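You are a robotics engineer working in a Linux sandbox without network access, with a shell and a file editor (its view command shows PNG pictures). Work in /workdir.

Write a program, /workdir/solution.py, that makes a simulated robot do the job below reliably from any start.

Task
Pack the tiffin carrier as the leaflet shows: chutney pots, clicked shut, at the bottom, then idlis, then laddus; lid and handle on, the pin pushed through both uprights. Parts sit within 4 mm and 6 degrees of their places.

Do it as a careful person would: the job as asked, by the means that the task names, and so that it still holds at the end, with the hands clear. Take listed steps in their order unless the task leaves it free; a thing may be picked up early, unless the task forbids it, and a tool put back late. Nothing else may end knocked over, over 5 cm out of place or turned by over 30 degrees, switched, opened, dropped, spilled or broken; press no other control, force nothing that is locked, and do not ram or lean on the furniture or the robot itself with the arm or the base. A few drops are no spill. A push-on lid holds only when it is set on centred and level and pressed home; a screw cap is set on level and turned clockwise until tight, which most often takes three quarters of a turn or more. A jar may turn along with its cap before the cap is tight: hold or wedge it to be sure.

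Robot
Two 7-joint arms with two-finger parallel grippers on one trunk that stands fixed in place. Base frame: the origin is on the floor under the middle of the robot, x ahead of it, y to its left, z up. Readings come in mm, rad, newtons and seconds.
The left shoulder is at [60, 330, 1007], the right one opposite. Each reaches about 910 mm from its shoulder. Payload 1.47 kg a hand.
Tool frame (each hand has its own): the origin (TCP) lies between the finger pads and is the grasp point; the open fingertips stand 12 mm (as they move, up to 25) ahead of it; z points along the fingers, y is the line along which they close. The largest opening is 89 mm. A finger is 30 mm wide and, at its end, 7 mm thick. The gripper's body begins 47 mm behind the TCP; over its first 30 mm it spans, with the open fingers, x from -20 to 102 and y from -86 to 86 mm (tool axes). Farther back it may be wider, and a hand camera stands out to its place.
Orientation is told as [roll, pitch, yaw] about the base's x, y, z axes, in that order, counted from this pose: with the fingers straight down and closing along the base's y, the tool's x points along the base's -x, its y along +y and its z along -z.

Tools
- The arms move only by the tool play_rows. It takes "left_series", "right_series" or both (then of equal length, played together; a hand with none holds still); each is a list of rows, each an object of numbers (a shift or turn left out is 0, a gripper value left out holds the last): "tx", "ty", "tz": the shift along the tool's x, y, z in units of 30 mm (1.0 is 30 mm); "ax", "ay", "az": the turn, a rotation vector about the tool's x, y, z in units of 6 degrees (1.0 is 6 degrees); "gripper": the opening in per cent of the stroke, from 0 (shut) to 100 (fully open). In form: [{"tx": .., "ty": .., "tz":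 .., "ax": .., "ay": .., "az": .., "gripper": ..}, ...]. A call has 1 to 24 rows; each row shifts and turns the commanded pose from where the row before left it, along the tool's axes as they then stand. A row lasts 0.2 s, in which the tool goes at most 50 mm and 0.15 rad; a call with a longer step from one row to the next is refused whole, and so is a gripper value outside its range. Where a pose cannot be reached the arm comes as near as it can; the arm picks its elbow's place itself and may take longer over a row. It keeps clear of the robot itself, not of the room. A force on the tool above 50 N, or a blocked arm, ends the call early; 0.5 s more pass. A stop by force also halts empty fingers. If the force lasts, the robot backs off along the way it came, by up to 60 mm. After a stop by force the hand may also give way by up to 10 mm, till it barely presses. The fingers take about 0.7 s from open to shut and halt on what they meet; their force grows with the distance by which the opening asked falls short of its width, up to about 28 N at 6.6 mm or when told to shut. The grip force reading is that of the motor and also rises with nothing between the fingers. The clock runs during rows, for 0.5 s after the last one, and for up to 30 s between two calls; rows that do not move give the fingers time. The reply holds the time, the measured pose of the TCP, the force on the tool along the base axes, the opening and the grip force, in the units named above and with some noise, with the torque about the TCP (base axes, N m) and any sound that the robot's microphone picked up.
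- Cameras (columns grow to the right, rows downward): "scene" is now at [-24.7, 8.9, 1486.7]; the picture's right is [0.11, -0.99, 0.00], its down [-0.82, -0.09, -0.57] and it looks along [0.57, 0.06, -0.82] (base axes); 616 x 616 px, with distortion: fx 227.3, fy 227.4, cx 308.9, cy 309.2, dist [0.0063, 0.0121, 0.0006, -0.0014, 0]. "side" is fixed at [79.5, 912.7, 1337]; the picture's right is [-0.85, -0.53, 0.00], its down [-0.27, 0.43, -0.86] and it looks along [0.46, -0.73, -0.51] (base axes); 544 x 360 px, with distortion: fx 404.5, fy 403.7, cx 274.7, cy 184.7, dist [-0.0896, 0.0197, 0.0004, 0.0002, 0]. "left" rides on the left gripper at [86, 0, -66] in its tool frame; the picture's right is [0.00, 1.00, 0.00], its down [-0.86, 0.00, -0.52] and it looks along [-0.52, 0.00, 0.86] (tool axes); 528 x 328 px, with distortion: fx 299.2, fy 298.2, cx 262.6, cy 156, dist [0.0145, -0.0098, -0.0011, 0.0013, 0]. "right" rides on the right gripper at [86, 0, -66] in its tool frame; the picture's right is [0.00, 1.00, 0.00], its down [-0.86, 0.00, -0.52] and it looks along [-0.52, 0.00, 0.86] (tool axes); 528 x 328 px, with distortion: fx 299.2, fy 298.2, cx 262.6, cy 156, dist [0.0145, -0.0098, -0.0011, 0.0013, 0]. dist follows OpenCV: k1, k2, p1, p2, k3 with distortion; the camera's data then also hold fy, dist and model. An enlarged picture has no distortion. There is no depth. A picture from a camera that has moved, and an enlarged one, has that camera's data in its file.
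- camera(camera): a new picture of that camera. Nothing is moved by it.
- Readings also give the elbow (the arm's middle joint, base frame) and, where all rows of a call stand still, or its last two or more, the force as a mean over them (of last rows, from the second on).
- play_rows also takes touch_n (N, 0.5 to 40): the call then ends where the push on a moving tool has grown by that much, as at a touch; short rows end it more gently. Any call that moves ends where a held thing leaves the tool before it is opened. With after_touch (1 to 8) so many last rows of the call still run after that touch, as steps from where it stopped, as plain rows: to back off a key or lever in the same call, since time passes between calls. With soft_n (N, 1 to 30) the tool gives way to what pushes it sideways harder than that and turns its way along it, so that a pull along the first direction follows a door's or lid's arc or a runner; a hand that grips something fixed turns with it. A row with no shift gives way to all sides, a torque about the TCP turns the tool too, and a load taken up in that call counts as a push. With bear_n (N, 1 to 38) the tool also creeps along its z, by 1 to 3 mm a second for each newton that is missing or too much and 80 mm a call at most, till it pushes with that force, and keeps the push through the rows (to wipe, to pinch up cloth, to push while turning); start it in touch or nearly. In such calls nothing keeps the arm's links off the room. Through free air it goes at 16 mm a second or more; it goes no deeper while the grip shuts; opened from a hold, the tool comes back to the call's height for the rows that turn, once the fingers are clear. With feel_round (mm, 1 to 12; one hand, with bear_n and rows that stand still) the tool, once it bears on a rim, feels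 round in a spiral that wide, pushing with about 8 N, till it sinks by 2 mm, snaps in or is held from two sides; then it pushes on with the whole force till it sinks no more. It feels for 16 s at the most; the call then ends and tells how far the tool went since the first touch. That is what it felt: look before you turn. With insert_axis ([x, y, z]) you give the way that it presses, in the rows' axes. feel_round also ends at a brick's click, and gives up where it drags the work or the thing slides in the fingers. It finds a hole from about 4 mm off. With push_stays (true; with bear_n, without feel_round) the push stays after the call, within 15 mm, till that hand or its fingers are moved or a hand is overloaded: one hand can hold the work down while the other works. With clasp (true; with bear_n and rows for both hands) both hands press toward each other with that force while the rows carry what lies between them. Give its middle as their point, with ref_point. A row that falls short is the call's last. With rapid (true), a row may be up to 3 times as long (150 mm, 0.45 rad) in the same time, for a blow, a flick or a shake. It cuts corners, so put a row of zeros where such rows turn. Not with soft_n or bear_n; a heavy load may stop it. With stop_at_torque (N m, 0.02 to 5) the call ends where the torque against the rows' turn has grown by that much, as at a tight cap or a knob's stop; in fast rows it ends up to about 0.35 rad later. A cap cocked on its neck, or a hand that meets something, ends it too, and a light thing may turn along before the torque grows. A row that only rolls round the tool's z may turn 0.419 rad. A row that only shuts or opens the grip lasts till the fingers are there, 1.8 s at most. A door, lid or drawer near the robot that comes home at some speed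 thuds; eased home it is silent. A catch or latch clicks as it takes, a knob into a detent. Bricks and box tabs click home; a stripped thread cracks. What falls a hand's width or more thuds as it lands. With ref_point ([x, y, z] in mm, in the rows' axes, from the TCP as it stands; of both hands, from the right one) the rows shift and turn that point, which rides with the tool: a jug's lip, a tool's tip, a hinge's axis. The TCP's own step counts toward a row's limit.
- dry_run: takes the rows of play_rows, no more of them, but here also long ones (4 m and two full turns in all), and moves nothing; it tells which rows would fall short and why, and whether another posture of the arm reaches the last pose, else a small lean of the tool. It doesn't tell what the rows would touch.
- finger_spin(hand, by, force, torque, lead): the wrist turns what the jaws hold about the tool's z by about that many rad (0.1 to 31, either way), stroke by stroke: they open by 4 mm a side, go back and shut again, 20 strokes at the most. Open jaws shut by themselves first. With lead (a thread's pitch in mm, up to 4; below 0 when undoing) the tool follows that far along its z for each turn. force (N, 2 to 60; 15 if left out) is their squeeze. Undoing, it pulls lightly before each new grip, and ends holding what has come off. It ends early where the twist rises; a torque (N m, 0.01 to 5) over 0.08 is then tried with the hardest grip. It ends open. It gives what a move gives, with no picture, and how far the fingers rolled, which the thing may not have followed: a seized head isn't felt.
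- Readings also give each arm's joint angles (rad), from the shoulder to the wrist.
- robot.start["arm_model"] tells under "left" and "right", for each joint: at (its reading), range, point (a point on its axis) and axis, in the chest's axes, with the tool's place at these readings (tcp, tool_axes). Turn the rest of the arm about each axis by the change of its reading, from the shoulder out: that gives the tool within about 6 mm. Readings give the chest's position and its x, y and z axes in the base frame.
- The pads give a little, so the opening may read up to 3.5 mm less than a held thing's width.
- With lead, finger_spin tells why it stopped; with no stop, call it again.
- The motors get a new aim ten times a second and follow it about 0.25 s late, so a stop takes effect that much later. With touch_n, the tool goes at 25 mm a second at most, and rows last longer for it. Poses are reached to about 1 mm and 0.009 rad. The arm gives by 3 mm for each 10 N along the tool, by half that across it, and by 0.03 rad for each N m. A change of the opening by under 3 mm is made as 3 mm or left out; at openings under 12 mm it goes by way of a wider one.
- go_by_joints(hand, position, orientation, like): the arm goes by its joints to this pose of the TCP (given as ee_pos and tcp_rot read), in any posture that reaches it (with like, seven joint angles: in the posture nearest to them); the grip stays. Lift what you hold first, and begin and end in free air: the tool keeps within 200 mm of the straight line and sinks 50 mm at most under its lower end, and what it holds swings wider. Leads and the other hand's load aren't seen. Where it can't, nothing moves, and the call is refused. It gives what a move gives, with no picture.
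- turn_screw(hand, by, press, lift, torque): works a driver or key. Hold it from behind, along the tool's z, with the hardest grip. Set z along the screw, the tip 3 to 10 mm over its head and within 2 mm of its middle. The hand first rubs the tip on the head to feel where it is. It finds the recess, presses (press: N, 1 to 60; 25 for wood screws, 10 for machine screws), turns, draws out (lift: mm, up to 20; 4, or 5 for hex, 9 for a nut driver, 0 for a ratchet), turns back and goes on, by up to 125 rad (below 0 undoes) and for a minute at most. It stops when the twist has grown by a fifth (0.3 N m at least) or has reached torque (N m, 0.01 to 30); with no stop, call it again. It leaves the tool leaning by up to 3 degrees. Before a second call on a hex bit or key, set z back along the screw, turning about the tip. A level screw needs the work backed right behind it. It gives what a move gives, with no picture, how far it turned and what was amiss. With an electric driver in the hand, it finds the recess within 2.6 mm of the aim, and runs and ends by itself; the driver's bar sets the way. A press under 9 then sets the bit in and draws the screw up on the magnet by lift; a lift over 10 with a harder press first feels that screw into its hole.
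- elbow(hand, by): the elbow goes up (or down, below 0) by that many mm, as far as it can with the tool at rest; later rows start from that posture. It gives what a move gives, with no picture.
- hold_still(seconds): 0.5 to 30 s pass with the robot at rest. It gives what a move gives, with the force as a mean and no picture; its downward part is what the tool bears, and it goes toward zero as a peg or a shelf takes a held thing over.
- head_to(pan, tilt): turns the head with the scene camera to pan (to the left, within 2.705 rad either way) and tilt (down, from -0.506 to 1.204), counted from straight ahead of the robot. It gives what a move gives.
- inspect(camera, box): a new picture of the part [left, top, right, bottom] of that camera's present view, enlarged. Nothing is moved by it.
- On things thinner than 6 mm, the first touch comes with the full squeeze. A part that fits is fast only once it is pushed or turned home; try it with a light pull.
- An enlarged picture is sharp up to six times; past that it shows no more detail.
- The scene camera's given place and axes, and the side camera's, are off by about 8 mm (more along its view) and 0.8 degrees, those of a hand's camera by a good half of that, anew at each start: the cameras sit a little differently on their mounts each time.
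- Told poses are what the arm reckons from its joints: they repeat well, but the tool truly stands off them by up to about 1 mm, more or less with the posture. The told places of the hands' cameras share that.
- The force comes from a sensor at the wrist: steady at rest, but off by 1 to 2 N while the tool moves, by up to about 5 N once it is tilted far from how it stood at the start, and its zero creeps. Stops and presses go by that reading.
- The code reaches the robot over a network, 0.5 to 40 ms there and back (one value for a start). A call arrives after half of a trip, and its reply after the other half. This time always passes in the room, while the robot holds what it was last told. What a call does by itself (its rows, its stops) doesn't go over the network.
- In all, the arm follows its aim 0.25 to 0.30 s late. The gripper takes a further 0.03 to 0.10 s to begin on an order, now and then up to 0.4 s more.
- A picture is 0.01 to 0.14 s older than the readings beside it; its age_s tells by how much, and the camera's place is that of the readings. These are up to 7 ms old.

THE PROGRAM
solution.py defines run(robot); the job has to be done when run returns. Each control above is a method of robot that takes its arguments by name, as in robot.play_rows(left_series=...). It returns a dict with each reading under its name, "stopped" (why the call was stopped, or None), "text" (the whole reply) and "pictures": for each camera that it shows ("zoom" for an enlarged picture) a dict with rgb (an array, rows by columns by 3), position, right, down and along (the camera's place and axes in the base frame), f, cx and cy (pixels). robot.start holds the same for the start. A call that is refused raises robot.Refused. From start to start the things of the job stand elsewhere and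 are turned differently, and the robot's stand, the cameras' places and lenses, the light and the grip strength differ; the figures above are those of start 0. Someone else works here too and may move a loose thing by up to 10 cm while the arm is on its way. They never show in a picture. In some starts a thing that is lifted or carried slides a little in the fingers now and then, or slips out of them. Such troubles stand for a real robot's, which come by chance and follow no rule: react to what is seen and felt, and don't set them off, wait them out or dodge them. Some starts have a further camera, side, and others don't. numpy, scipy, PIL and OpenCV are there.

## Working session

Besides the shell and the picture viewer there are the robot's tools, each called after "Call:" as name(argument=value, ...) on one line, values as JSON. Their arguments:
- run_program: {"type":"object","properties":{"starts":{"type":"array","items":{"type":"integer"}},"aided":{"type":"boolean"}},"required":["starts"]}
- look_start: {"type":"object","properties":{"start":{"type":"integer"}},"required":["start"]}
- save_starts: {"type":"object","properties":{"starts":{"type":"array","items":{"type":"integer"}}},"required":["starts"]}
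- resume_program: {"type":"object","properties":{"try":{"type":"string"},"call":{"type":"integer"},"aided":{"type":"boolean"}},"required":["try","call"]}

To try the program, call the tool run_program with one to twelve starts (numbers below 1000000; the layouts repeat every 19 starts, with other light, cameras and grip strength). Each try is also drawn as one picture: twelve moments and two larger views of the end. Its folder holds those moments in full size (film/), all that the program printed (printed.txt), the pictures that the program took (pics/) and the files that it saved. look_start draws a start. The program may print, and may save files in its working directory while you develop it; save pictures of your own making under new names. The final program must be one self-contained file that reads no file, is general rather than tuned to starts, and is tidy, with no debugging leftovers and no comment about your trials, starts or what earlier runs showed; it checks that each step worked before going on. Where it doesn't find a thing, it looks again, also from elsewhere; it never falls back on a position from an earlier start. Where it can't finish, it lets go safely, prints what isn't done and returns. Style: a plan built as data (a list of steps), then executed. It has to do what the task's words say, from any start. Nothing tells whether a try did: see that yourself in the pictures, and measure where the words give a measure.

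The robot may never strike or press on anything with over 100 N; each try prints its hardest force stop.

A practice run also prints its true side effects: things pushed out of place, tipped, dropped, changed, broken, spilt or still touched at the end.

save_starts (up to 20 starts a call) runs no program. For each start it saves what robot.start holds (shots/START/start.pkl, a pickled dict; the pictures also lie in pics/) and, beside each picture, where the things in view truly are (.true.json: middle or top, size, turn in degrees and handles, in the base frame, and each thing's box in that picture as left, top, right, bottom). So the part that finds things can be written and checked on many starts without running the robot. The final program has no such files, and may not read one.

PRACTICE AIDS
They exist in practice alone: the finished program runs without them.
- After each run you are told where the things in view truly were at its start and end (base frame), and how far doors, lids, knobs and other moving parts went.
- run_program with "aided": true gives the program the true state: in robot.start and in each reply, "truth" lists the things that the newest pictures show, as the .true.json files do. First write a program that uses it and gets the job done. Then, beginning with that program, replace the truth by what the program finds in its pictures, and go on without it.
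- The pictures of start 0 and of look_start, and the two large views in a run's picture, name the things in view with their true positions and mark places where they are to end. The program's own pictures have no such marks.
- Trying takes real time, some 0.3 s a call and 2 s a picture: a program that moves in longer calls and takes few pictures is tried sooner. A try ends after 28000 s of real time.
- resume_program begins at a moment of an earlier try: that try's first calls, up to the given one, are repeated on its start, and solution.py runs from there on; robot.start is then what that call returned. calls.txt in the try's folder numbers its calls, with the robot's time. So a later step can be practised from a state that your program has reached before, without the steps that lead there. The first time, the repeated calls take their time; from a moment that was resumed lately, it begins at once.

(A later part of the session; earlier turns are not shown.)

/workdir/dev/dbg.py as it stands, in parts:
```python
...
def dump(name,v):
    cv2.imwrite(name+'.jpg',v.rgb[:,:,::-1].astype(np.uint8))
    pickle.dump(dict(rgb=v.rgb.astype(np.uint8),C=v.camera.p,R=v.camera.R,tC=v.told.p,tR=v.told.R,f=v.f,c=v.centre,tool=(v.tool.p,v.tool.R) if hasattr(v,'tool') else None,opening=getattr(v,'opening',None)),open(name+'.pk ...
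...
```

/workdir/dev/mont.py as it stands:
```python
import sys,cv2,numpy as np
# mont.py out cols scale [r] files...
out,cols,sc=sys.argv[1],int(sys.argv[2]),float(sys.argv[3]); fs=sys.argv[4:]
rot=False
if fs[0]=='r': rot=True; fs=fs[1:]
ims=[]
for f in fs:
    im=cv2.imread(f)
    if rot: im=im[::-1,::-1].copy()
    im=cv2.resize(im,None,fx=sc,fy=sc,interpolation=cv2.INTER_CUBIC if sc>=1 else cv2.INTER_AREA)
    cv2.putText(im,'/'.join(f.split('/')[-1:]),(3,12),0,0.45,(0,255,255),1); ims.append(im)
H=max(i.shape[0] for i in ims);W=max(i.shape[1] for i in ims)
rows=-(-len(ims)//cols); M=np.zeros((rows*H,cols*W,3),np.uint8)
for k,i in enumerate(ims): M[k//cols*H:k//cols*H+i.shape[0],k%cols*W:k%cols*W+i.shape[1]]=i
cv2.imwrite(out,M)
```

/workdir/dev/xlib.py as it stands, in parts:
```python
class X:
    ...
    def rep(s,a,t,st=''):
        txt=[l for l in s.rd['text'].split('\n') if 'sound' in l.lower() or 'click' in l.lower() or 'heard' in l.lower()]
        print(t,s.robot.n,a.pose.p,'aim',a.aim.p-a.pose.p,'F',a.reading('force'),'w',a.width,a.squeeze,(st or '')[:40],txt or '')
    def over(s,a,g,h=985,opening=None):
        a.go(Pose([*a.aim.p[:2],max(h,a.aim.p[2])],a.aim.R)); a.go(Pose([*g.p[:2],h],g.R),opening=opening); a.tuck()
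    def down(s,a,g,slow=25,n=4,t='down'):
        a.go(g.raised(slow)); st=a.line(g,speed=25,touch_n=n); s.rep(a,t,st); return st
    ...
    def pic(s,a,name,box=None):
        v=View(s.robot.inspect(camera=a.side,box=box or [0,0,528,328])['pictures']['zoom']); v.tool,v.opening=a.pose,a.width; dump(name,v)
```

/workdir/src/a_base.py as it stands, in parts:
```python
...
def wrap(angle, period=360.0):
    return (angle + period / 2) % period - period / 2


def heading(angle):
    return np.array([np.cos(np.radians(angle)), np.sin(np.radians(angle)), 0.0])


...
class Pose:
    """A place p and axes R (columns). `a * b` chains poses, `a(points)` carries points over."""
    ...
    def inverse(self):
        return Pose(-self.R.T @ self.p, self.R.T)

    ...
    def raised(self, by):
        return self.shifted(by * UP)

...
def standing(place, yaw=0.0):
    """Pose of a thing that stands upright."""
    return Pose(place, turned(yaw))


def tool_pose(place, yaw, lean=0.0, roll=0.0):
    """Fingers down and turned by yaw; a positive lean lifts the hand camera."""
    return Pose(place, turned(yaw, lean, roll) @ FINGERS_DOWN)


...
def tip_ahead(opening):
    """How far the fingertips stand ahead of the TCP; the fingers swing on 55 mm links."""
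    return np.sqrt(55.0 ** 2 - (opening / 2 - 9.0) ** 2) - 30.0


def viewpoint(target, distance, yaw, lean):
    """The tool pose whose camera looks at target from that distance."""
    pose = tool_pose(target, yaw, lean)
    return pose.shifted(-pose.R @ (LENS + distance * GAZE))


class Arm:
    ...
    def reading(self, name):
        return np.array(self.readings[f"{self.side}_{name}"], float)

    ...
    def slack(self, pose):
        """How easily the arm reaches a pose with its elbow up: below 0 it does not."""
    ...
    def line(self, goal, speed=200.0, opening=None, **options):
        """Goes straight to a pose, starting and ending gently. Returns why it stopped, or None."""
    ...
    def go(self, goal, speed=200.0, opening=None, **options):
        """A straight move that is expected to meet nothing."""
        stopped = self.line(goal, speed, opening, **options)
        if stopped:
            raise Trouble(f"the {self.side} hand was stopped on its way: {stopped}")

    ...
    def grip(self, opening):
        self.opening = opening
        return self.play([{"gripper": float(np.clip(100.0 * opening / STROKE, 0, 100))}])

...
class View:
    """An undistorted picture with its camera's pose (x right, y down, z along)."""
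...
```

Call:
run_program(starts=[20,23,27,25,30,32,34,35,36], aided=true)

```text
start 20: the program ran to its end; ended at 95 s after 73 calls; force stops 0; side effects: none; picture: runs/013_start20/film.png
truly, at the start (base frame, mm): tiffin carrier frame middle [677.0, 117.0, 830.0], turned 176.0 degrees; tiffin tin middle [738.0, 301.0, 764.0], turned 12.0 degrees; tiffin tin middle [786.0, 507.0, 764.0], turned -108.0 degrees; tiffin tin middle [521.0, 490.0, 764.0], turned 101.0 degrees; green chutney pot middle [598.0, 315.0, 755.0], turned -78.0 degrees; small idli middle [771.0, -42.0, 755.0], turned -82.0 degrees; boondi laddu middle [699.0, -57.0, 761.0], turned -82.0 degrees; green chutney pot middle [615.0, 233.0, 755.0], turned -58.0 degrees; small idli middle [781.0, -118.0, 755.0], turned -82.0 degrees; boondi laddu middle [709.0, -128.0, 761.0], turned -82.0 degrees; green chutney pot middle [544.0, 116.0, 755.0], turned 3.0 degrees; small idli middle [792.0, -194.0, 755.0], turned -82.0 degrees; boondi laddu middle [719.0, -199.0, 761.0], turned -82.0 degrees; tiffin lid middle [505.0, 9.0, 749.0], turned -96.0 degrees; tiffin handle middle [568.0, -283.0, 769.0], turned 106.0 degrees; tiffin locking pin middle [468.0, -177.0, 756.0], turned 168.0 degrees
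truly, at the end (base frame, mm): tiffin carrier frame middle [677.0, 117.0, 830.0], turned 176.0 degrees; tiffin tin middle [738.0, 301.0, 764.0], turned 12.0 degrees; tiffin tin middle [786.0, 507.0, 764.0], turned -108.0 degrees; tiffin tin middle [521.0, 490.0, 764.0], turned 101.0 degrees; green chutney pot middle [598.0, 315.0, 755.0], turned -78.0 degrees; small idli middle [771.0, -42.0, 755.0], turned -82.0 degrees; boondi laddu middle [699.0, -57.0, 761.0], turned -82.0 degrees; green chutney pot middle [615.0, 233.0, 755.0], turned -58.0 degrees; small idli middle [781.0, -118.0, 755.0], turned -82.0 degrees; boondi laddu middle [709.0, -128.0, 761.0], turned -82.0 degrees; green chutney pot middle [544.0, 116.0, 755.0], turned 3.0 degrees; small idli middle [792.0, -194.0, 755.0], turned -82.0 degrees; boondi laddu middle [719.0, -199.0, 761.0], turned -82.0 degrees; tiffin lid middle [505.0, 9.0, 749.0], turned -96.0 degrees; tiffin handle middle [568.0, -283.0, 769.0], turned 106.0 degrees; tiffin locking pin middle [468.0, -177.0, 756.0], turned 168.0 degrees
CAL [ 1.1 -1.4  6.6] [-0.08, 0.1, 0.18] 739.3
CAL [  3.1  -3.2 -13.4] [-0.32, -0.33, 0.38] 739.1

start 23: the program ran to its end; ended at 88 s after 66 calls; force stops 0; side effects: none; picture: runs/013_start23/film.png
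truly, at the start (base frame, mm): tiffin carrier frame middle [704.0, 22.0, 830.0], turned 153.0 degrees; tiffin tin middle [731.0, 223.0, 764.0], turned 93.0 degrees; tiffin tin middle [729.0, 453.0, 764.0], turned 3.0 degrees; tiffin tin middle [541.0, 356.0, 764.0], turned -155.0 degrees; green chutney pot middle [619.0, 231.0, 755.0], turned -86.0 degrees; small idli middle [718.0, -120.0, 755.0], turned -91.0 degrees; boondi laddu middle [645.0, -123.0, 761.0], turned -91.0 degrees; green chutney pot middle [572.0, 135.0, 755.0], turned -83.0 degrees; small idli middle [716.0, -197.0, 755.0], turned -91.0 degrees; boondi laddu middle [643.0, -195.0, 761.0], turned -91.0 degrees; green chutney pot middle [576.0, 48.0, 755.0], turned -84.0 degrees; small idli middle [715.0, -274.0, 755.0], turned -91.0 degrees; boondi laddu middle [642.0, -267.0, 761.0], turned -91.0 degrees; tiffin lid middle [473.0, -81.0, 749.0], turned -37.0 degrees; tiffin handle middle [640.0, -422.0, 769.0], turned 42.0 degrees; tiffin locking pin middle [495.0, -282.0, 756.0], turned -167.0 degrees
truly, at the end (base frame, mm): tiffin carrier frame middle [704.0, 22.0, 830.0], turned 153.0 degrees; tiffin tin middle [731.0, 223.0, 764.0], turned 93.0 degrees; tiffin tin middle [729.0, 453.0, 764.0], turned 3.0 degrees; tiffin tin middle [541.0, 356.0, 764.0], turned -155.0 degrees; green chutney pot middle [619.0, 231.0, 755.0], turned -86.0 degrees; small idli middle [718.0, -120.0, 755.0], turned -91.0 degrees; boondi laddu middle [645.0, -123.0, 761.0], turned -91.0 degrees; green chutney pot middle [572.0, 135.0, 755.0], turned -83.0 degrees; small idli middle [716.0, -197.0, 755.0], turned -91.0 degrees; boondi laddu middle [643.0, -195.0, 761.0], turned -91.0 degrees; green chutney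 pot middle [576.0, 48.0, 755.0], turned -84.0 degrees; small idli middle [715.0, -274.0, 755.0], turned -91.0 degrees; boondi laddu middle [642.0, -267.0, 761.0], turned -91.0 degrees; tiffin lid middle [473.0, -81.0, 749.0], turned -37.0 degrees; tiffin handle middle [640.0, -422.0, 769.0], turned 42.0 degrees; tiffin locking pin middle [495.0, -282.0, 756.0], turned -167.0 degrees
CAL [ 1.3 -2.4 -4.7] [0.09, 0.15, -0.19] 738.3
CAL [ -6.4   2.1 -10.4] [-0.73, -0.14, -0.28] 738.8

start 27: the program ran to its end; ended at 96 s after 72 calls; force stops 0; side effects: none; picture: runs/013_start27/film.png
truly, at the start (base frame, mm): tiffin carrier frame middle [732.0, 138.0, 830.0], turned 107.0 degrees; tiffin tin middle [674.0, 302.0, 764.0], turned -90.0 degrees; tiffin tin middle [774.0, 513.0, 764.0], turned -84.0 degrees; tiffin tin middle [492.0, 507.0, 764.0], turned -163.0 degrees; green chutney pot middle [547.0, 240.0, 755.0], turned 83.0 degrees; small idli middle [777.0, -42.0, 755.0], turned -93.0 degrees; boondi laddu middle [704.0, -43.0, 761.0], turned -93.0 degrees; green chutney pot middle [476.0, 217.0, 755.0], turned -96.0 degrees; small idli middle [773.0, -119.0, 755.0], turned -93.0 degrees; boondi laddu middle [700.0, -115.0, 761.0], turned -93.0 degrees; green chutney pot middle [559.0, 44.0, 755.0], turned -163.0 degrees; small idli middle [769.0, -196.0, 755.0], turned -93.0 degrees; boondi laddu middle [696.0, -187.0, 761.0], turned -93.0 degrees; tiffin lid middle [539.0, -70.0, 749.0], turned -93.0 degrees; tiffin handle middle [600.0, -234.0, 769.0], turned -98.0 degrees; tiffin locking pin middle [417.0, -104.0, 756.0], turned 169.0 degrees
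truly, at the end (base frame, mm): tiffin carrier frame middle [732.0, 138.0, 830.0], turned 107.0 degrees; tiffin tin middle [674.0, 302.0, 764.0], turned -90.0 degrees; tiffin tin middle [774.0, 513.0, 764.0], turned -84.0 degrees; tiffin tin middle [492.0, 507.0, 764.0], turned -163.0 degrees; green chutney pot middle [547.0, 240.0, 755.0], turned 83.0 degrees; small idli middle [777.0, -42.0, 755.0], turned -93.0 degrees; boondi laddu middle [704.0, -43.0, 761.0], turned -93.0 degrees; green chutney pot middle [476.0, 217.0, 755.0], turned -96.0 degrees; small idli middle [773.0, -119.0, 755.0], turned -93.0 degrees; boondi laddu middle [700.0, -115.0, 761.0], turned -93.0 degrees; green chutney pot middle [559.0, 44.0, 755.0], turned -163.0 degrees; small idli middle [769.0, -196.0, 755.0], turned -93.0 degrees; boondi laddu middle [696.0, -187.0, 761.0], turned -93.0 degrees; tiffin lid middle [539.0, -70.0, 749.0], turned -93.0 degrees; tiffin handle middle [600.0, -234.0, 769.0], turned -98.0 degrees; tiffin locking pin middle [417.0, -104.0, 756.0], turned 169.0 degrees
CAL [-2.8  2.4 16.4] [-0.09, -0.3, -0.12] 739.2
CAL [-4.4 -3.3 -5.5] [0.07, 0.07, -0.12] 738.0

start 25: the program ran to its end; ended at 98 s after 73 calls; force stops 0; side effects: none; picture: runs/013_start25/film.png
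truly, at the start (base frame, mm): tiffin carrier frame middle [562.0, 43.0, 830.0], turned 87.0 degrees; tiffin tin middle [580.0, 225.0, 764.0], turned -26.0 degrees; tiffin tin middle [645.0, 413.0, 764.0], turned -57.0 degrees; tiffin tin middle [440.0, 415.0, 764.0], turned 103.0 degrees; green chutney pot middle [458.0, 102.0, 755.0], turned -1.0 degrees; small idli middle [577.0, -94.0, 755.0], turned -93.0 degrees; boondi laddu middle [504.0, -95.0, 761.0], turned -93.0 degrees; green chutney pot middle [363.0, 143.0, 755.0], turned -2.0 degrees; small idli middle [573.0, -170.0, 755.0], turned -93.0 degrees; boondi laddu middle [500.0, -167.0, 761.0], turned -93.0 degrees; green chutney pot middle [459.0, 38.0, 755.0], turned -84.0 degrees; small idli middle [569.0, -247.0, 755.0], turned -93.0 degrees; boondi laddu middle [496.0, -239.0, 761.0], turned -93.0 degrees; tiffin lid middle [368.0, -86.0, 749.0], turned 87.0 degrees; tiffin handle middle [693.0, -311.0, 769.0], turned -90.0 degrees; tiffin locking pin middle [375.0, -281.0, 756.0], turned -160.0 degrees
truly, at the end (base frame, mm): tiffin carrier frame middle [562.0, 43.0, 830.0], turned 87.0 degrees; tiffin tin middle [580.0, 225.0, 764.0], turned -26.0 degrees; tiffin tin middle [645.0, 413.0, 764.0], turned -57.0 degrees; tiffin tin middle [440.0, 415.0, 764.0], turned 103.0 degrees; green chutney pot middle [458.0, 102.0, 755.0], turned -1.0 degrees; small idli middle [577.0, -94.0, 755.0], turned -93.0 degrees; boondi laddu middle [504.0, -95.0, 761.0], turned -93.0 degrees; green chutney pot middle [363.0, 143.0, 755.0], turned -2.0 degrees; small idli middle [573.0, -170.0, 755.0], turned -93.0 degrees; boondi laddu middle [500.0, -167.0, 761.0], turned -93.0 degrees; green chutney pot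 middle [459.0, 38.0, 755.0], turned -84.0 degrees; small idli middle [569.0, -247.0, 755.0], turned -93.0 degrees; boondi laddu middle [496.0, -239.0, 761.0], turned -93.0 degrees; tiffin lid middle [368.0, -86.0, 749.0], turned 87.0 degrees; tiffin handle middle [693.0, -311.0, 769.0], turned -90.0 degrees; tiffin locking pin middle [375.0, -281.0, 756.0], turned -160.0 degrees
CAL [ 3.8  2.1 10.3] [-0.12, 0.25, 0.28] 737.1
CAL [ 1.2  4.4 14.5] [-0.03, 0.09, 0.2] 738.1

start 30: the program ran to its end; ended at 88 s after 69 calls; force stops 0; side effects: none; picture: runs/013_start30/film.png
truly, at the start (base frame, mm): tiffin carrier frame middle [739.0, 13.0, 830.0], turned 96.0 degrees; tiffin tin middle [698.0, 204.0, 764.0], turned -87.0 degrees; tiffin tin middle [716.0, 405.0, 764.0], turned -168.0 degrees; tiffin tin middle [524.0, 457.0, 764.0], turned -148.0 degrees; green chutney pot middle [569.0, 96.0, 755.0], turned 11.0 degrees; small idli middle [743.0, -163.0, 755.0], turned -105.0 degrees; boondi laddu middle [671.0, -150.0, 761.0], turned -105.0 degrees; green chutney pot middle [528.0, 170.0, 755.0], turned -105.0 degrees; small idli middle [724.0, -238.0, 755.0], turned -105.0 degrees; boondi laddu middle [653.0, -219.0, 761.0], turned -105.0 degrees; green chutney pot middle [500.0, 32.0, 755.0], turned -178.0 degrees; small idli middle [704.0, -312.0, 755.0], turned -105.0 degrees; boondi laddu middle [635.0, -289.0, 761.0], turned -105.0 degrees; tiffin lid middle [465.0, -98.0, 749.0], turned -14.0 degrees; tiffin handle middle [521.0, -308.0, 769.0], turned -56.0 degrees; tiffin locking pin middle [402.0, -286.0, 756.0], turned 179.0 degrees
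truly, at the end (base frame, mm): tiffin carrier frame middle [739.0, 13.0, 830.0], turned 96.0 degrees; tiffin tin middle [698.0, 204.0, 764.0], turned -87.0 degrees; tiffin tin middle [716.0, 405.0, 764.0], turned -168.0 degrees; tiffin tin middle [524.0, 457.0, 764.0], turned -148.0 degrees; green chutney pot middle [569.0, 96.0, 755.0], turned 11.0 degrees; small idli middle [743.0, -163.0, 755.0], turned -105.0 degrees; boondi laddu middle [671.0, -150.0, 761.0], turned -105.0 degrees; green chutney pot middle [528.0, 170.0, 755.0], turned -105.0 degrees; small idli middle [724.0, -238.0, 755.0], turned -105.0 degrees; boondi laddu middle [653.0, -219.0, 761.0], turned -105.0 degrees; green chutney pot middle [500.0, 32.0, 755.0], turned -178.0 degrees; small idli middle [704.0, -312.0, 755.0], turned -105.0 degrees; boondi laddu middle [635.0, -289.0, 761.0], turned -105.0 degrees; tiffin lid middle [465.0, -98.0, 749.0], turned -14.0 degrees; tiffin handle middle [521.0, -308.0, 769.0], turned -56.0 degrees; tiffin locking pin middle [402.0, -286.0, 756.0], turned 179.0 degrees
CAL [-0.3 -3.4 -1. ] [-0.21, 0.05, 0.33] 739.4
CAL [ 0.6 -5.6 -9.1] [-0.28, -0.13, -0.64] 738.8

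start 32: the program ran to its end; ended at 94 s after 73 calls; force stops 0; side effects: none; picture: runs/013_start32/film.png
truly, at the start (base frame, mm): tiffin carrier frame middle [707.0, 138.0, 830.0], turned -126.0 degrees; tiffin tin middle [707.0, 322.0, 764.0], turned 85.0 degrees; tiffin tin middle [781.0, 550.0, 764.0], turned 24.0 degrees; tiffin tin middle [560.0, 529.0, 764.0], turned 9.0 degrees; green chutney pot middle [569.0, 280.0, 755.0], turned -150.0 degrees; small idli middle [725.0, -12.0, 755.0], turned -86.0 degrees; boondi laddu middle [653.0, -23.0, 761.0], turned -86.0 degrees; green chutney pot middle [559.0, 198.0, 755.0], turned 10.0 degrees; small idli middle [731.0, -89.0, 755.0], turned -86.0 degrees; boondi laddu middle [658.0, -94.0, 761.0], turned -86.0 degrees; green chutney pot middle [566.0, 127.0, 755.0], turned 162.0 degrees; small idli middle [737.0, -166.0, 755.0], turned -86.0 degrees; boondi laddu middle [664.0, -166.0, 761.0], turned -86.0 degrees; tiffin lid middle [504.0, 10.0, 749.0], turned -80.0 degrees; tiffin handle middle [641.0, -297.0, 769.0], turned 167.0 degrees; tiffin locking pin middle [488.0, -159.0, 756.0], turned 155.0 degrees
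truly, at the end (base frame, mm): tiffin carrier frame middle [707.0, 138.0, 830.0], turned -126.0 degrees; tiffin tin middle [707.0, 322.0, 764.0], turned 85.0 degrees; tiffin tin middle [781.0, 550.0, 764.0], turned 24.0 degrees; tiffin tin middle [560.0, 529.0, 764.0], turned 9.0 degrees; green chutney pot middle [569.0, 280.0, 755.0], turned -150.0 degrees; small idli middle [725.0, -12.0, 755.0], turned -86.0 degrees; boondi laddu middle [653.0, -23.0, 761.0], turned -86.0 degrees; green chutney pot middle [559.0, 198.0, 755.0], turned 10.0 degrees; small idli middle [731.0, -89.0, 755.0], turned -86.0 degrees; boondi laddu middle [658.0, -94.0, 761.0], turned -86.0 degrees; green chutney pot middle [566.0, 127.0, 755.0], turned 162.0 degrees; small idli middle [737.0, -166.0, 755.0], turned -86.0 degrees; boondi laddu middle [664.0, -166.0, 761.0], turned -86.0 degrees; tiffin lid middle [504.0, 10.0, 749.0], turned -80.0 degrees; tiffin handle middle [641.0, -297.0, 769.0], turned 167.0 degrees; tiffin locking pin middle [488.0, -159.0, 756.0], turned 155.0 degrees
CAL [-0.1 -1.1  2.2] [-0.11, -0.26, -0.64] 738.6
CAL [ 4.1  4.1 -1.6] [0.27, 0.41, -0.69] 738.9

start 34: the program ran to its end; ended at 93 s after 70 calls; force stops 0; side effects: none; picture: runs/013_start34/film.png
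truly, at the start (base frame, mm): tiffin carrier frame middle [614.0, -26.0, 830.0], turned 3.0 degrees; tiffin tin middle [583.0, 146.0, 764.0], turned -7.0 degrees; tiffin tin middle [667.0, 336.0, 764.0], turned -120.0 degrees; tiffin tin middle [331.0, 359.0, 764.0], turned -99.0 degrees; green chutney pot middle [444.0, 152.0, 755.0], turned 97.0 degrees; small idli middle [587.0, -161.0, 755.0], turned -95.0 degrees; boondi laddu middle [514.0, -160.0, 761.0], turned -95.0 degrees; green chutney pot middle [353.0, 81.0, 755.0], turned -100.0 degrees; small idli middle [580.0, -238.0, 755.0], turned -95.0 degrees; boondi laddu middle [508.0, -232.0, 761.0], turned -95.0 degrees; green chutney pot middle [446.0, -18.0, 755.0], turned -158.0 degrees; small idli middle [574.0, -315.0, 755.0], turned -95.0 degrees; boondi laddu middle [502.0, -304.0, 761.0], turned -95.0 degrees; tiffin lid middle [375.0, -138.0, 749.0], turned -80.0 degrees; tiffin handle middle [448.0, -468.0, 769.0], turned 167.0 degrees; tiffin locking pin middle [411.0, -326.0, 756.0], turned 160.0 degrees
truly, at the end (base frame, mm): tiffin carrier frame middle [614.0, -26.0, 830.0], turned 3.0 degrees; tiffin tin middle [583.0, 146.0, 764.0], turned -7.0 degrees; tiffin tin middle [667.0, 336.0, 764.0], turned -120.0 degrees; tiffin tin middle [331.0, 359.0, 764.0], turned -99.0 degrees; green chutney pot middle [444.0, 152.0, 755.0], turned 97.0 degrees; small idli middle [587.0, -161.0, 755.0], turned -95.0 degrees; boondi laddu middle [514.0, -160.0, 761.0], turned -95.0 degrees; green chutney pot middle [353.0, 81.0, 755.0], turned -100.0 degrees; small idli middle [580.0, -238.0, 755.0], turned -95.0 degrees; boondi laddu middle [508.0, -232.0, 761.0], turned -95.0 degrees; green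 chutney pot middle [446.0, -18.0, 755.0], turned -158.0 degrees; small idli middle [574.0, -315.0, 755.0], turned -95.0 degrees; boondi laddu middle [502.0, -304.0, 761.0], turned -95.0 degrees; tiffin lid middle [375.0, -138.0, 749.0], turned -80.0 degrees; tiffin handle middle [448.0, -468.0, 769.0], turned 167.0 degrees; tiffin locking pin middle [411.0, -326.0, 756.0], turned 160.0 degrees
CAL [ 1.3 -3.5 -2.9] [-0.44, -0.66, 0.57] 738.7
CAL [-1.9  7.  -4. ] [-0.05, 0.24, -0.7] 739.4

start 35: the program crashed; ended at 28 s after 24 calls; force stops 0; side effects: none; picture: runs/013_start35/film.png
truly, at the start (base frame, mm): tiffin carrier frame middle [669.0, 78.0, 830.0], turned 7.0 degrees; tiffin tin middle [717.0, 233.0, 764.0], turned -9.0 degrees; tiffin tin middle [707.0, 480.0, 764.0], turned -171.0 degrees; tiffin tin middle [505.0, 421.0, 764.0], turned -92.0 degrees; green chutney pot middle [580.0, 298.0, 755.0], turned 115.0 degrees; small idli middle [719.0, -68.0, 755.0], turned -86.0 degrees; boondi laddu middle [646.0, -78.0, 761.0], turned -86.0 degrees; green chutney pot middle [589.0, 204.0, 755.0], turned -127.0 degrees; small idli middle [724.0, -145.0, 755.0], turned -86.0 degrees; boondi laddu middle [652.0, -150.0, 761.0], turned -86.0 degrees; green chutney pot middle [552.0, 121.0, 755.0], turned -81.0 degrees; small idli middle [730.0, -221.0, 755.0], turned -86.0 degrees; boondi laddu middle [657.0, -222.0, 761.0], turned -86.0 degrees; tiffin lid middle [480.0, -28.0, 749.0], turned 78.0 degrees; tiffin handle middle [677.0, -357.0, 769.0], turned -9.0 degrees; tiffin locking pin middle [459.0, -242.0, 756.0], turned 165.0 degrees
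truly, at the end (base frame, mm): tiffin carrier frame middle [669.0, 78.0, 830.0], turned 7.0 degrees; tiffin tin middle [717.0, 233.0, 764.0], turned -9.0 degrees; tiffin tin middle [707.0, 480.0, 764.0], turned -171.0 degrees; tiffin tin middle [505.0, 421.0, 764.0], turned -92.0 degrees; green chutney pot middle [580.0, 298.0, 755.0], turned 115.0 degrees; small idli middle [719.0, -68.0, 755.0], turned -86.0 degrees; boondi laddu middle [646.0, -78.0, 761.0], turned -86.0 degrees; green chutney pot middle [589.0, 204.0, 755.0], turned -127.0 degrees; small idli middle [724.0, -145.0, 755.0], turned -86.0 degrees; boondi laddu middle [652.0, -150.0, 761.0], turned -86.0 degrees; green chutney pot middle [552.0, 121.0, 755.0], turned -81.0 degrees; small idli middle [730.0, -221.0, 755.0], turned -86.0 degrees; boondi laddu middle [657.0, -222.0, 761.0], turned -86.0 degrees; tiffin lid middle [480.0, -28.0, 749.0], turned 78.0 degrees; tiffin handle middle [677.0, -357.0, 769.0], turned -9.0 degrees; tiffin locking pin middle [459.0, -242.0, 756.0], turned 165.0 degrees
Traceback (most recent call last):
  File "solution.py", line 474, in run
    m,z=calibrate(vs,T); E.mounting[a.side]=m; print('CAL',m.p,Rotation.from_matrix(m.R).as_rotvec(degrees=True).round(2).tolist(),round(z,1))
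        ~~~~~~~~~^^^^^^
  File "solution.py", line 374, in calibrate
    raise Trouble("too little of the table was seen to calibrate a hand camera")
<run_path>.Trouble: too little of the table was seen to calibrate a hand camera

start 36: the program ran to its end; ended at 91 s after 72 calls; force stops 0; side effects: none; picture: runs/013_start36/film.png
truly, at the start (base frame, mm): tiffin carrier frame middle [584.0, 37.0, 830.0], turned -158.0 degrees; tiffin tin middle [621.0, 204.0, 764.0], turned -1.0 degrees; tiffin tin middle [682.0, 435.0, 764.0], turned -11.0 degrees; tiffin tin middle [396.0, 383.0, 764.0], turned -29.0 degrees; green chutney pot middle [424.0, 234.0, 755.0], turned -145.0 degrees; small idli middle [601.0, -129.0, 755.0], turned -66.0 degrees; boondi laddu middle [536.0, -162.0, 761.0], turned -66.0 degrees; green chutney pot middle [365.0, 121.0, 755.0], turned -75.0 degrees; small idli middle [632.0, -199.0, 755.0], turned -66.0 degrees; boondi laddu middle [565.0, -228.0, 761.0], turned -66.0 degrees; green chutney pot middle [380.0, 45.0, 755.0], turned -84.0 degrees; small idli middle [663.0, -270.0, 755.0], turned -66.0 degrees; boondi laddu middle [594.0, -294.0, 761.0], turned -66.0 degrees; tiffin lid middle [362.0, -75.0, 749.0], turned -100.0 degrees; tiffin handle middle [282.0, -265.0, 769.0], turned 85.0 degrees; tiffin locking pin middle [420.0, -316.0, 756.0], turned 165.0 degrees
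truly, at the end (base frame, mm): tiffin carrier frame middle [584.0, 37.0, 830.0], turned -158.0 degrees; tiffin tin middle [621.0, 204.0, 764.0], turned -1.0 degrees; tiffin tin middle [682.0, 435.0, 764.0], turned -11.0 degrees; tiffin tin middle [396.0, 383.0, 764.0], turned -29.0 degrees; green chutney pot middle [424.0, 234.0, 755.0], turned -145.0 degrees; small idli middle [601.0, -129.0, 755.0], turned -66.0 degrees; boondi laddu middle [536.0, -162.0, 761.0], turned -66.0 degrees; green chutney pot middle [365.0, 121.0, 755.0], turned -75.0 degrees; small idli middle [632.0, -199.0, 755.0], turned -66.0 degrees; boondi laddu middle [565.0, -228.0, 761.0], turned -66.0 degrees; green chutney pot middle [380.0, 45.0, 755.0], turned -84.0 degrees; small idli middle [663.0, -270.0, 755.0], turned -66.0 degrees; boondi laddu middle [594.0, -294.0, 761.0], turned -66.0 degrees; tiffin lid middle [362.0, -75.0, 749.0], turned -100.0 degrees; tiffin handle middle [282.0, -265.0, 769.0], turned 85.0 degrees; tiffin locking pin middle [420.0, -316.0, 756.0], turned 165.0 degrees
CAL [ 4.1 -0.2  8.1] [0.2, -0.73, 0.72] 739.3
CAL [ 5.2 -0.3  0.5] [-0.1, 0.0, 0.23] 738.6
```

```bash
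cd /workdir; python3 dev/mont.py /tmp/b.png 6 0.42 $(for s in 012_start22 013_start{20,23,25,27,30,32,34,35,36}; do echo runs/$s/head{2,1,0}.jpg; done); python3 dev/mont.py /tmp/a.png 3 0.8 runs/013_start35/{cal_left_{1,2,3,4,5,6},fin_left}.jpg runs/013_start{27,25}/fin_left.jpg
```

```text
(no output)
```

View /tmp/b.png

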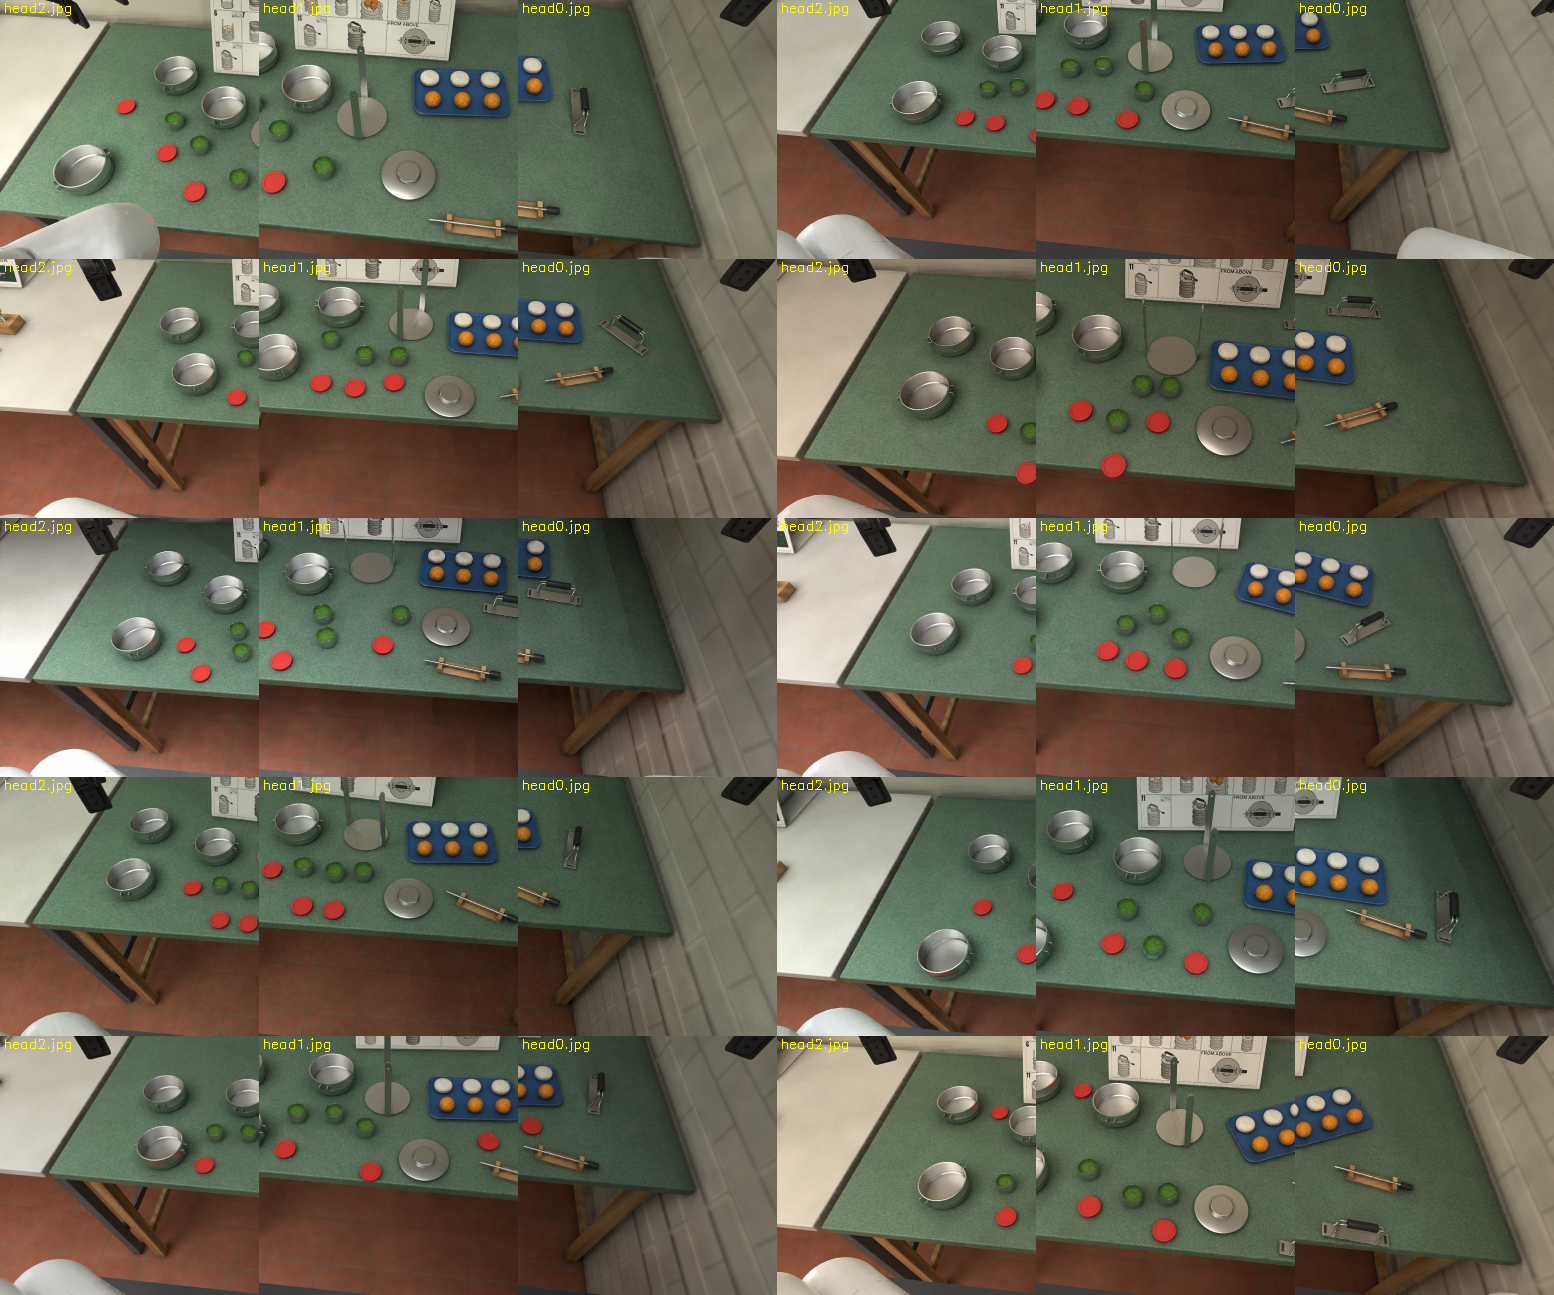

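View /tmp/a.png

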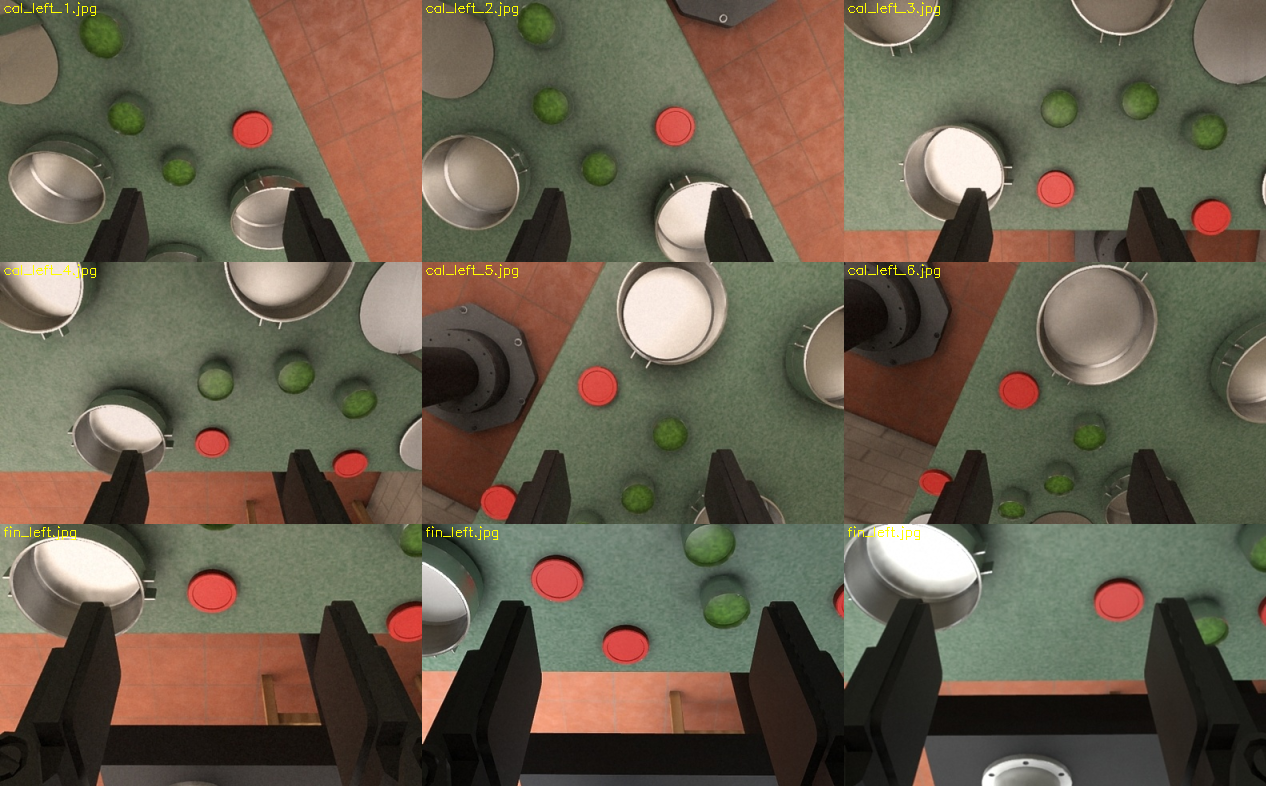

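```bash
cd /workdir; cat > dev/x10.py <<'E'
def run(robot):
    x=X(robot); L,R=x.L,x.R; robot=x.robot
    def where(name,near=None):
        robot.inspect(camera='side',box=[0,0,544,360]); t=[t for t in robot.truth if name in t['name'].split()]
        if near is not None: t=[min(t,key=lambda t:np.linalg.norm(np.array(t['centre'])-near))]
        print('  *',name,[(a['centre'],a['yaw'],a['tilt'],a['foot_top_z']) for a in t]); return np.array([*t[0]['centre'][:2],740.]),wrap(t[0]['yaw']+90,180)-90
    R.go(R.aim.raised(40)); R.go(tool_pose([400,-340,1200],90)); R.go(tool_pose([450,-150,1000],90),opening=48)
    L.go(tool_pose([450,300,1100],270)); L.go(viewpoint([450,-150,1100],300,270,-59)); v=View(robot.inspect(camera='left',box=[114,60,414,246])['pictures']['zoom'],Pose([4.4,-5.5,1.8])); v.tool=R.pose; dump('back',v)
    L.go(tool_pose([450,300,1050],180)); R.go(tool_pose([420,-340,1050],180))
    F,fy=np.array([632,66,740.]),-94
    def tin(T,ty,level,F,fy,off=0):
        az=180+wrap(ty+90-180,180); g=tool_pose(np.array([*T,740])+57.3*heading(az)+[0,0,48],az-90)
        x.over(L,g,h=880,opening=30); x.down(L,g,slow=30); L.grip(0)
        L.go(L.aim.raised(60)); az=180+wrap(fy+90-180,180)
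        p=tool_pose(F+57.3*heading(az)+[off,0,52+44*level],az-90); L.go(Pose([L.aim.p[0]-60,L.aim.p[1],980],L.aim.R))
        x.over(L,p,h=980)
        x.down(L,Pose([*p.p[:2],max(915,p.p[2]+16)],p.R),slow=50,n=3,t='tips'); x.down(L,p.raised(-5),slow=17,n=5,t='seat')
        L.grip(22); x.over(L,p,h=970); where('tin',F+[0,0,28+44*level])
    tin([532,516],103,0,F,fy); tin([700,453],-94,1,F,fy,1.5)
    F,fy=where('frame'); fy=-90+wrap(fy+90,180)
    g=tool_pose(F-62*heading(fy)+[0,0,172],fy-90); x.over(L,g,h=970,opening=30); x.down(L,g,slow=30); L.grip(0); x.rep(L,'upright')
    rel=standing(F,fy).inverse()*g; L.go(g.raised(4),speed=30); x.rep(L,'lift'); print(L.reading('moment')*100); where('frame')
    g=standing([600,50,740],-80)*rel; L.go(g.raised(4),speed=60); x.rep(L,'moved'); where('frame'); x.down(L,g.raised(-1),slow=4,n=6); L.grip(30); x.over(L,g); L.go(tool_pose([450,340,1050],180))
    F,fy=where('frame'); fy=-90+wrap(fy+90,180); where('tin',F+[0,0,72])
    def food(P,size,k,az,lean,plean,level,r,tipz):
        w=size; off=lambda y,l: tool_pose([0,0,0],y,l)([0,0,-(tip_ahead(w)-7)])+[0,0,tipz+7]-1.5*heading(y+180)
        g=tool_pose(np.array([*P,744])+off(196,plean),196,plean); x.over(R,g,h=860,opening=size+9); x.down(R,g,slow=25)
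        ask=size-0.8
        for _ in range(4):
            R.grip(ask+3.2); R.grip(ask); print('   ask',round(ask,1),R.width,R.squeeze)
            if R.squeeze>2.4: break
            ask-=np.clip((3.2-R.squeeze)/k,0.4,1.0)
        R.go(R.aim.raised(50)); yaw=fy+az+180; p=tool_pose(F+r*heading(fy+az)+[0,0,8+44*level]+off(yaw,lean),yaw,lean)
        R.go(Pose([R.aim.p[0]-70,R.aim.p[1]-20,965],R.aim.R)); x.over(R,p,h=965); x.pic(R,f'food{level}_{az}'); x.down(R,p.raised(-1),slow=45,n=2.5,t='seat'); R.grip(R.width+5); x.over(R,p,h=965); print('  want',(F+r*heading(fy+az))[:2])
    for P,az,lean,pl in (([739,-88],90,0,10),([760,-162],210,5,12),([782,-236],330,5,15)): food(P,48,1.3,az,lean,pl,1,29.3,4)
    x.over(R,tool_pose([450,-300,0],180)); where('idli'); F,fy=where('frame'); fy=-90+wrap(fy+90,180)
    tin([727,236],-114,2,F,fy); L.go(tool_pose([450,340,1050],180))
    for P,az,lean,pl in (([670,-113],90,0,0),([690,-182],210,0,0),([710,-251],330,0,8)): food(P,38,3.5,az,lean,pl,2,24,9)
    x.over(R,tool_pose([450,-300,0],180)); where('laddu'); F,fy=where('frame'); fy=-90+wrap(fy+90,180)
    g=tool_pose([482,-44,740+11.5+tip_ahead(48)],fy+270); x.over(R,g,h=965,opening=66); x.down(R,g,slow=15); R.grip(0); x.rep(R,'lid')
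    p=tool_pose(F+[0,0,137+11.5+tip_ahead(48)],fy+270); x.over(R,p,h=975); x.pic(R,'lid_hover'); x.down(R,p.raised(-6),slow=52,n=4,t='seat'); R.grip(60); x.over(R,p); where('lid')
    g=tool_pose([455,-383,740+50+8],172); x.over(R,g,opening=40); x.down(R,g,slow=40); R.grip(0); x.rep(R,'handle')
    F,fy=where('frame'); fy=-90+wrap(fy+90,180)
    p=tool_pose(F+[0,0,156+58],fy+180); x.over(R,p,h=1000); x.pic(R,'handle_hover'); x.down(R,p.raised(-5),slow=35,n=4,t='seat'); R.grip(45); x.over(R,p,h=1020); where('handle')
    d=heading(101); K=np.array([496,-232,756])-74.5*d; g=tool_pose(K+[0,0,12],101); x.over(R,g,h=1020,opening=36); x.down(R,g,slow=25); R.grip(0); x.rep(R,'pin'); R.go(R.aim.raised(40))
    F,fy=where('frame'); fy=-90+wrap(fy+90,180); at=lambda s: tool_pose(F+s*heading(fy)+[0,0,162.5+12],fy+180)
    R.go(at(240)); x.pic(R,'pin_hover'); where('pin')
    L.go(tool_pose([420,200,1020],180,30)); g=viewpoint(F+80*heading(fy)+[0,0,162],280,165,75); print('slack',L.slack(g))
    x.rep(R,'in',R.line(at(83),speed=25,touch_n=2.5)); R.grip(36); R.go(R.aim.raised(60)); where('pin'); where('frame')
    x.over(R,tool_pose(F-[60,0,0],180,10),h=1040); x.pic(R,'end')
E
cat src/a_base.py dev/dbg.py dev/xlib.py dev/x10.py > solution.py
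```

```text
(no output)
```

Call:
run_program(starts=[0], aided=true)

```text
start 0: the program crashed; ended at 108 s after 70 calls; force stops 0; side effects: none; picture: runs/014_start0/film.png
truly, at the start (base frame, mm): tiffin carrier frame middle [632.0, 66.0, 830.0], turned -94.0 degrees; tiffin tin middle [727.0, 236.0, 764.0], turned -114.0 degrees; tiffin tin middle [700.0, 453.0, 764.0], turned -94.0 degrees; tiffin tin middle [532.0, 516.0, 764.0], turned 103.0 degrees; green chutney pot middle [510.0, 304.0, 755.0], turned 73.0 degrees; small idli middle [739.0, -88.0, 755.0], turned -74.0 degrees; boondi laddu middle [670.0, -113.0, 761.0], turned -74.0 degrees; green chutney pot middle [536.0, 184.0, 755.0], turned 71.0 degrees; small idli middle [760.0, -162.0, 755.0], turned -74.0 degrees; boondi laddu middle [690.0, -182.0, 761.0], turned -74.0 degrees; green chutney pot middle [498.0, 87.0, 755.0], turned -150.0 degrees; small idli middle [782.0, -236.0, 755.0], turned -74.0 degrees; boondi laddu middle [710.0, -251.0, 761.0], turned -74.0 degrees; tiffin lid middle [482.0, -44.0, 749.0], turned 0.0 degrees; tiffin handle middle [455.0, -383.0, 769.0], turned -8.0 degrees; tiffin locking pin middle [496.0, -232.0, 756.0], turned -169.0 degrees
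truly, at the end (base frame, mm): tiffin carrier frame middle [599.0, 52.0, 830.0], turned -80.0 degrees; tiffin tin middle [727.0, 236.0, 764.0], turned -114.0 degrees; tiffin tin middle [599.0, 53.0, 812.0], turned -80.0 degrees; tiffin tin middle [598.0, 53.0, 768.0], turned 100.0 degrees; green chutney pot middle [510.0, 304.0, 755.0], turned 73.0 degrees; small idli middle [739.0, -87.0, 755.0], turned -74.0 degrees; boondi laddu middle [670.0, -113.0, 761.0], turned -74.0 degrees; green chutney pot middle [536.0, 184.0, 755.0], turned 71.0 degrees; small idli middle [760.0, -162.0, 755.0], turned -74.0 degrees; boondi laddu middle [690.0, -182.0, 761.0], turned -74.0 degrees; green chutney pot middle [498.0, 87.0, 755.0], turned -150.0 degrees; small idli middle [782.0, -236.0, 755.0], turned -74.0 degrees; boondi laddu middle [710.0, -251.0, 761.0], turned -74.0 degrees; tiffin lid middle [482.0, -44.0, 749.0], turned 0.0 degrees; tiffin handle middle [455.0, -383.0, 769.0], turned -8.0 degrees; tiffin locking pin middle [496.0, -232.0, 756.0], turned -169.0 degrees
down 13 [476.1 502.6 787.8] aim [0. 0. 0.] F [0.1 0.2 0.2] w 29.5 0.2  
tips 20 [574.8  70.1 914.6] aim [0. 0. 0.] F [ 0.6 -0.1 -1.1] w 6.0 27.0  
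seat 22 [575.2  69.9 792.1] aim [0. 0. 0.] F [ 0.4 -0.2  0. ] w 6.0 27.5 stopped in row 6 (left hand): the force  
  * tin [([632.0, 67.0, 768.0], 86.0, 0, [744.0, 792.0])]
down 30 [642.2 456.7 787.6] aim [0. 0. 0.] F [0.2 0.2 0.1] w 30.0 0.0  
tips 37 [576.7  70.  915.2] aim [0. 0. 0.] F [-0.4  0.3 -1.4] w 5.5 27.1  
seat 39 [576.3  69.4 837.4] aim [0. 0. 0.] F [0.1 0.1 0.5] w 5.5 27.7 stopped in row 6 (left hand): the force  
  * tin [([633.0, 66.0, 812.0], -91.0, 0, [788.0, 836.0])]
  * frame [([633.0, 65.0, 830.0], -92.0, 0, [740.0, 920.0])]
down 48 [634.6 127.9 910.7] aim [0. 0. 0.] F [0.  0.  0.1] w 30.0 0.1  
upright 49 [635.3 127.1 910.7] aim [-0.7  0.8  0. ] F [ 0.9 -1.6  0.2] w 2.9 25.4  
lift 50 [635.2 126.4 913.6] aim [0. 0. 0.] F [-0.3  0.  -6.4] w 2.9 25.6  
[27. -2. -1.]
  * frame [([632.0, 67.0, 832.0], -92.0, 1, [740.0, 923.0])]
moved 52 [590.2 111.9 919.4] aim [0. 0. 0.] F [-0.2  0.1 -6.3] w 2.9 25.0  
  * frame [([600.0, 52.0, 838.0], -80.0, 1, [746.0, 929.0])]
down 55 [588.5 111.4 911.8] aim [0. 0. 0.] F [-0.1  0.6 -4.6] w 2.9 25.5  
  * frame [([599.0, 52.0, 830.0], -80.0, 0, [740.0, 920.0])]
  * tin [([599.0, 53.0, 812.0], -80.0, 0, [788.0, 836.0])]
down 65 [735.  -88.8 770.8] aim [0. 0. 0.] F [ 0.2 -0.2  0.3] w 57.1 0.0  
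   ask 47.2 47.5 0.6
   ask 46.2 44.9 21.8
Traceback (most recent call last):
  File "solution.py", line 489, in run
    for P,az,lean,pl in (([739,-88],90,0,10),([760,-162],210,5,12),([782,-236],330,5,15)): food(P,48,1.3,az,lean,pl,1,29.3,4)
                                                                                           ~~~~^^^^^^^^^^^^^^^^^^^^^^^^^^^^^^
  File "solution.py", line 487, in food
    R.go(R.aim.raised(50)); yaw=fy+az+180; p=tool_pose(F+r*heading(fy+az)+[0,0,8+44*level]+off(yaw,lean),yaw,lean)
    ~~~~^^^^^^^^^^^^^^^^^^
  File "solution.py", line 230, in go
    raise Trouble(f"the {self.side} hand was stopped on its way: {stopped}")
<run_path>.Trouble: the right hand was stopped on its way: stopped in row 2 (right hand): the held thing left the tool; the commanded pose is now the measured one
```

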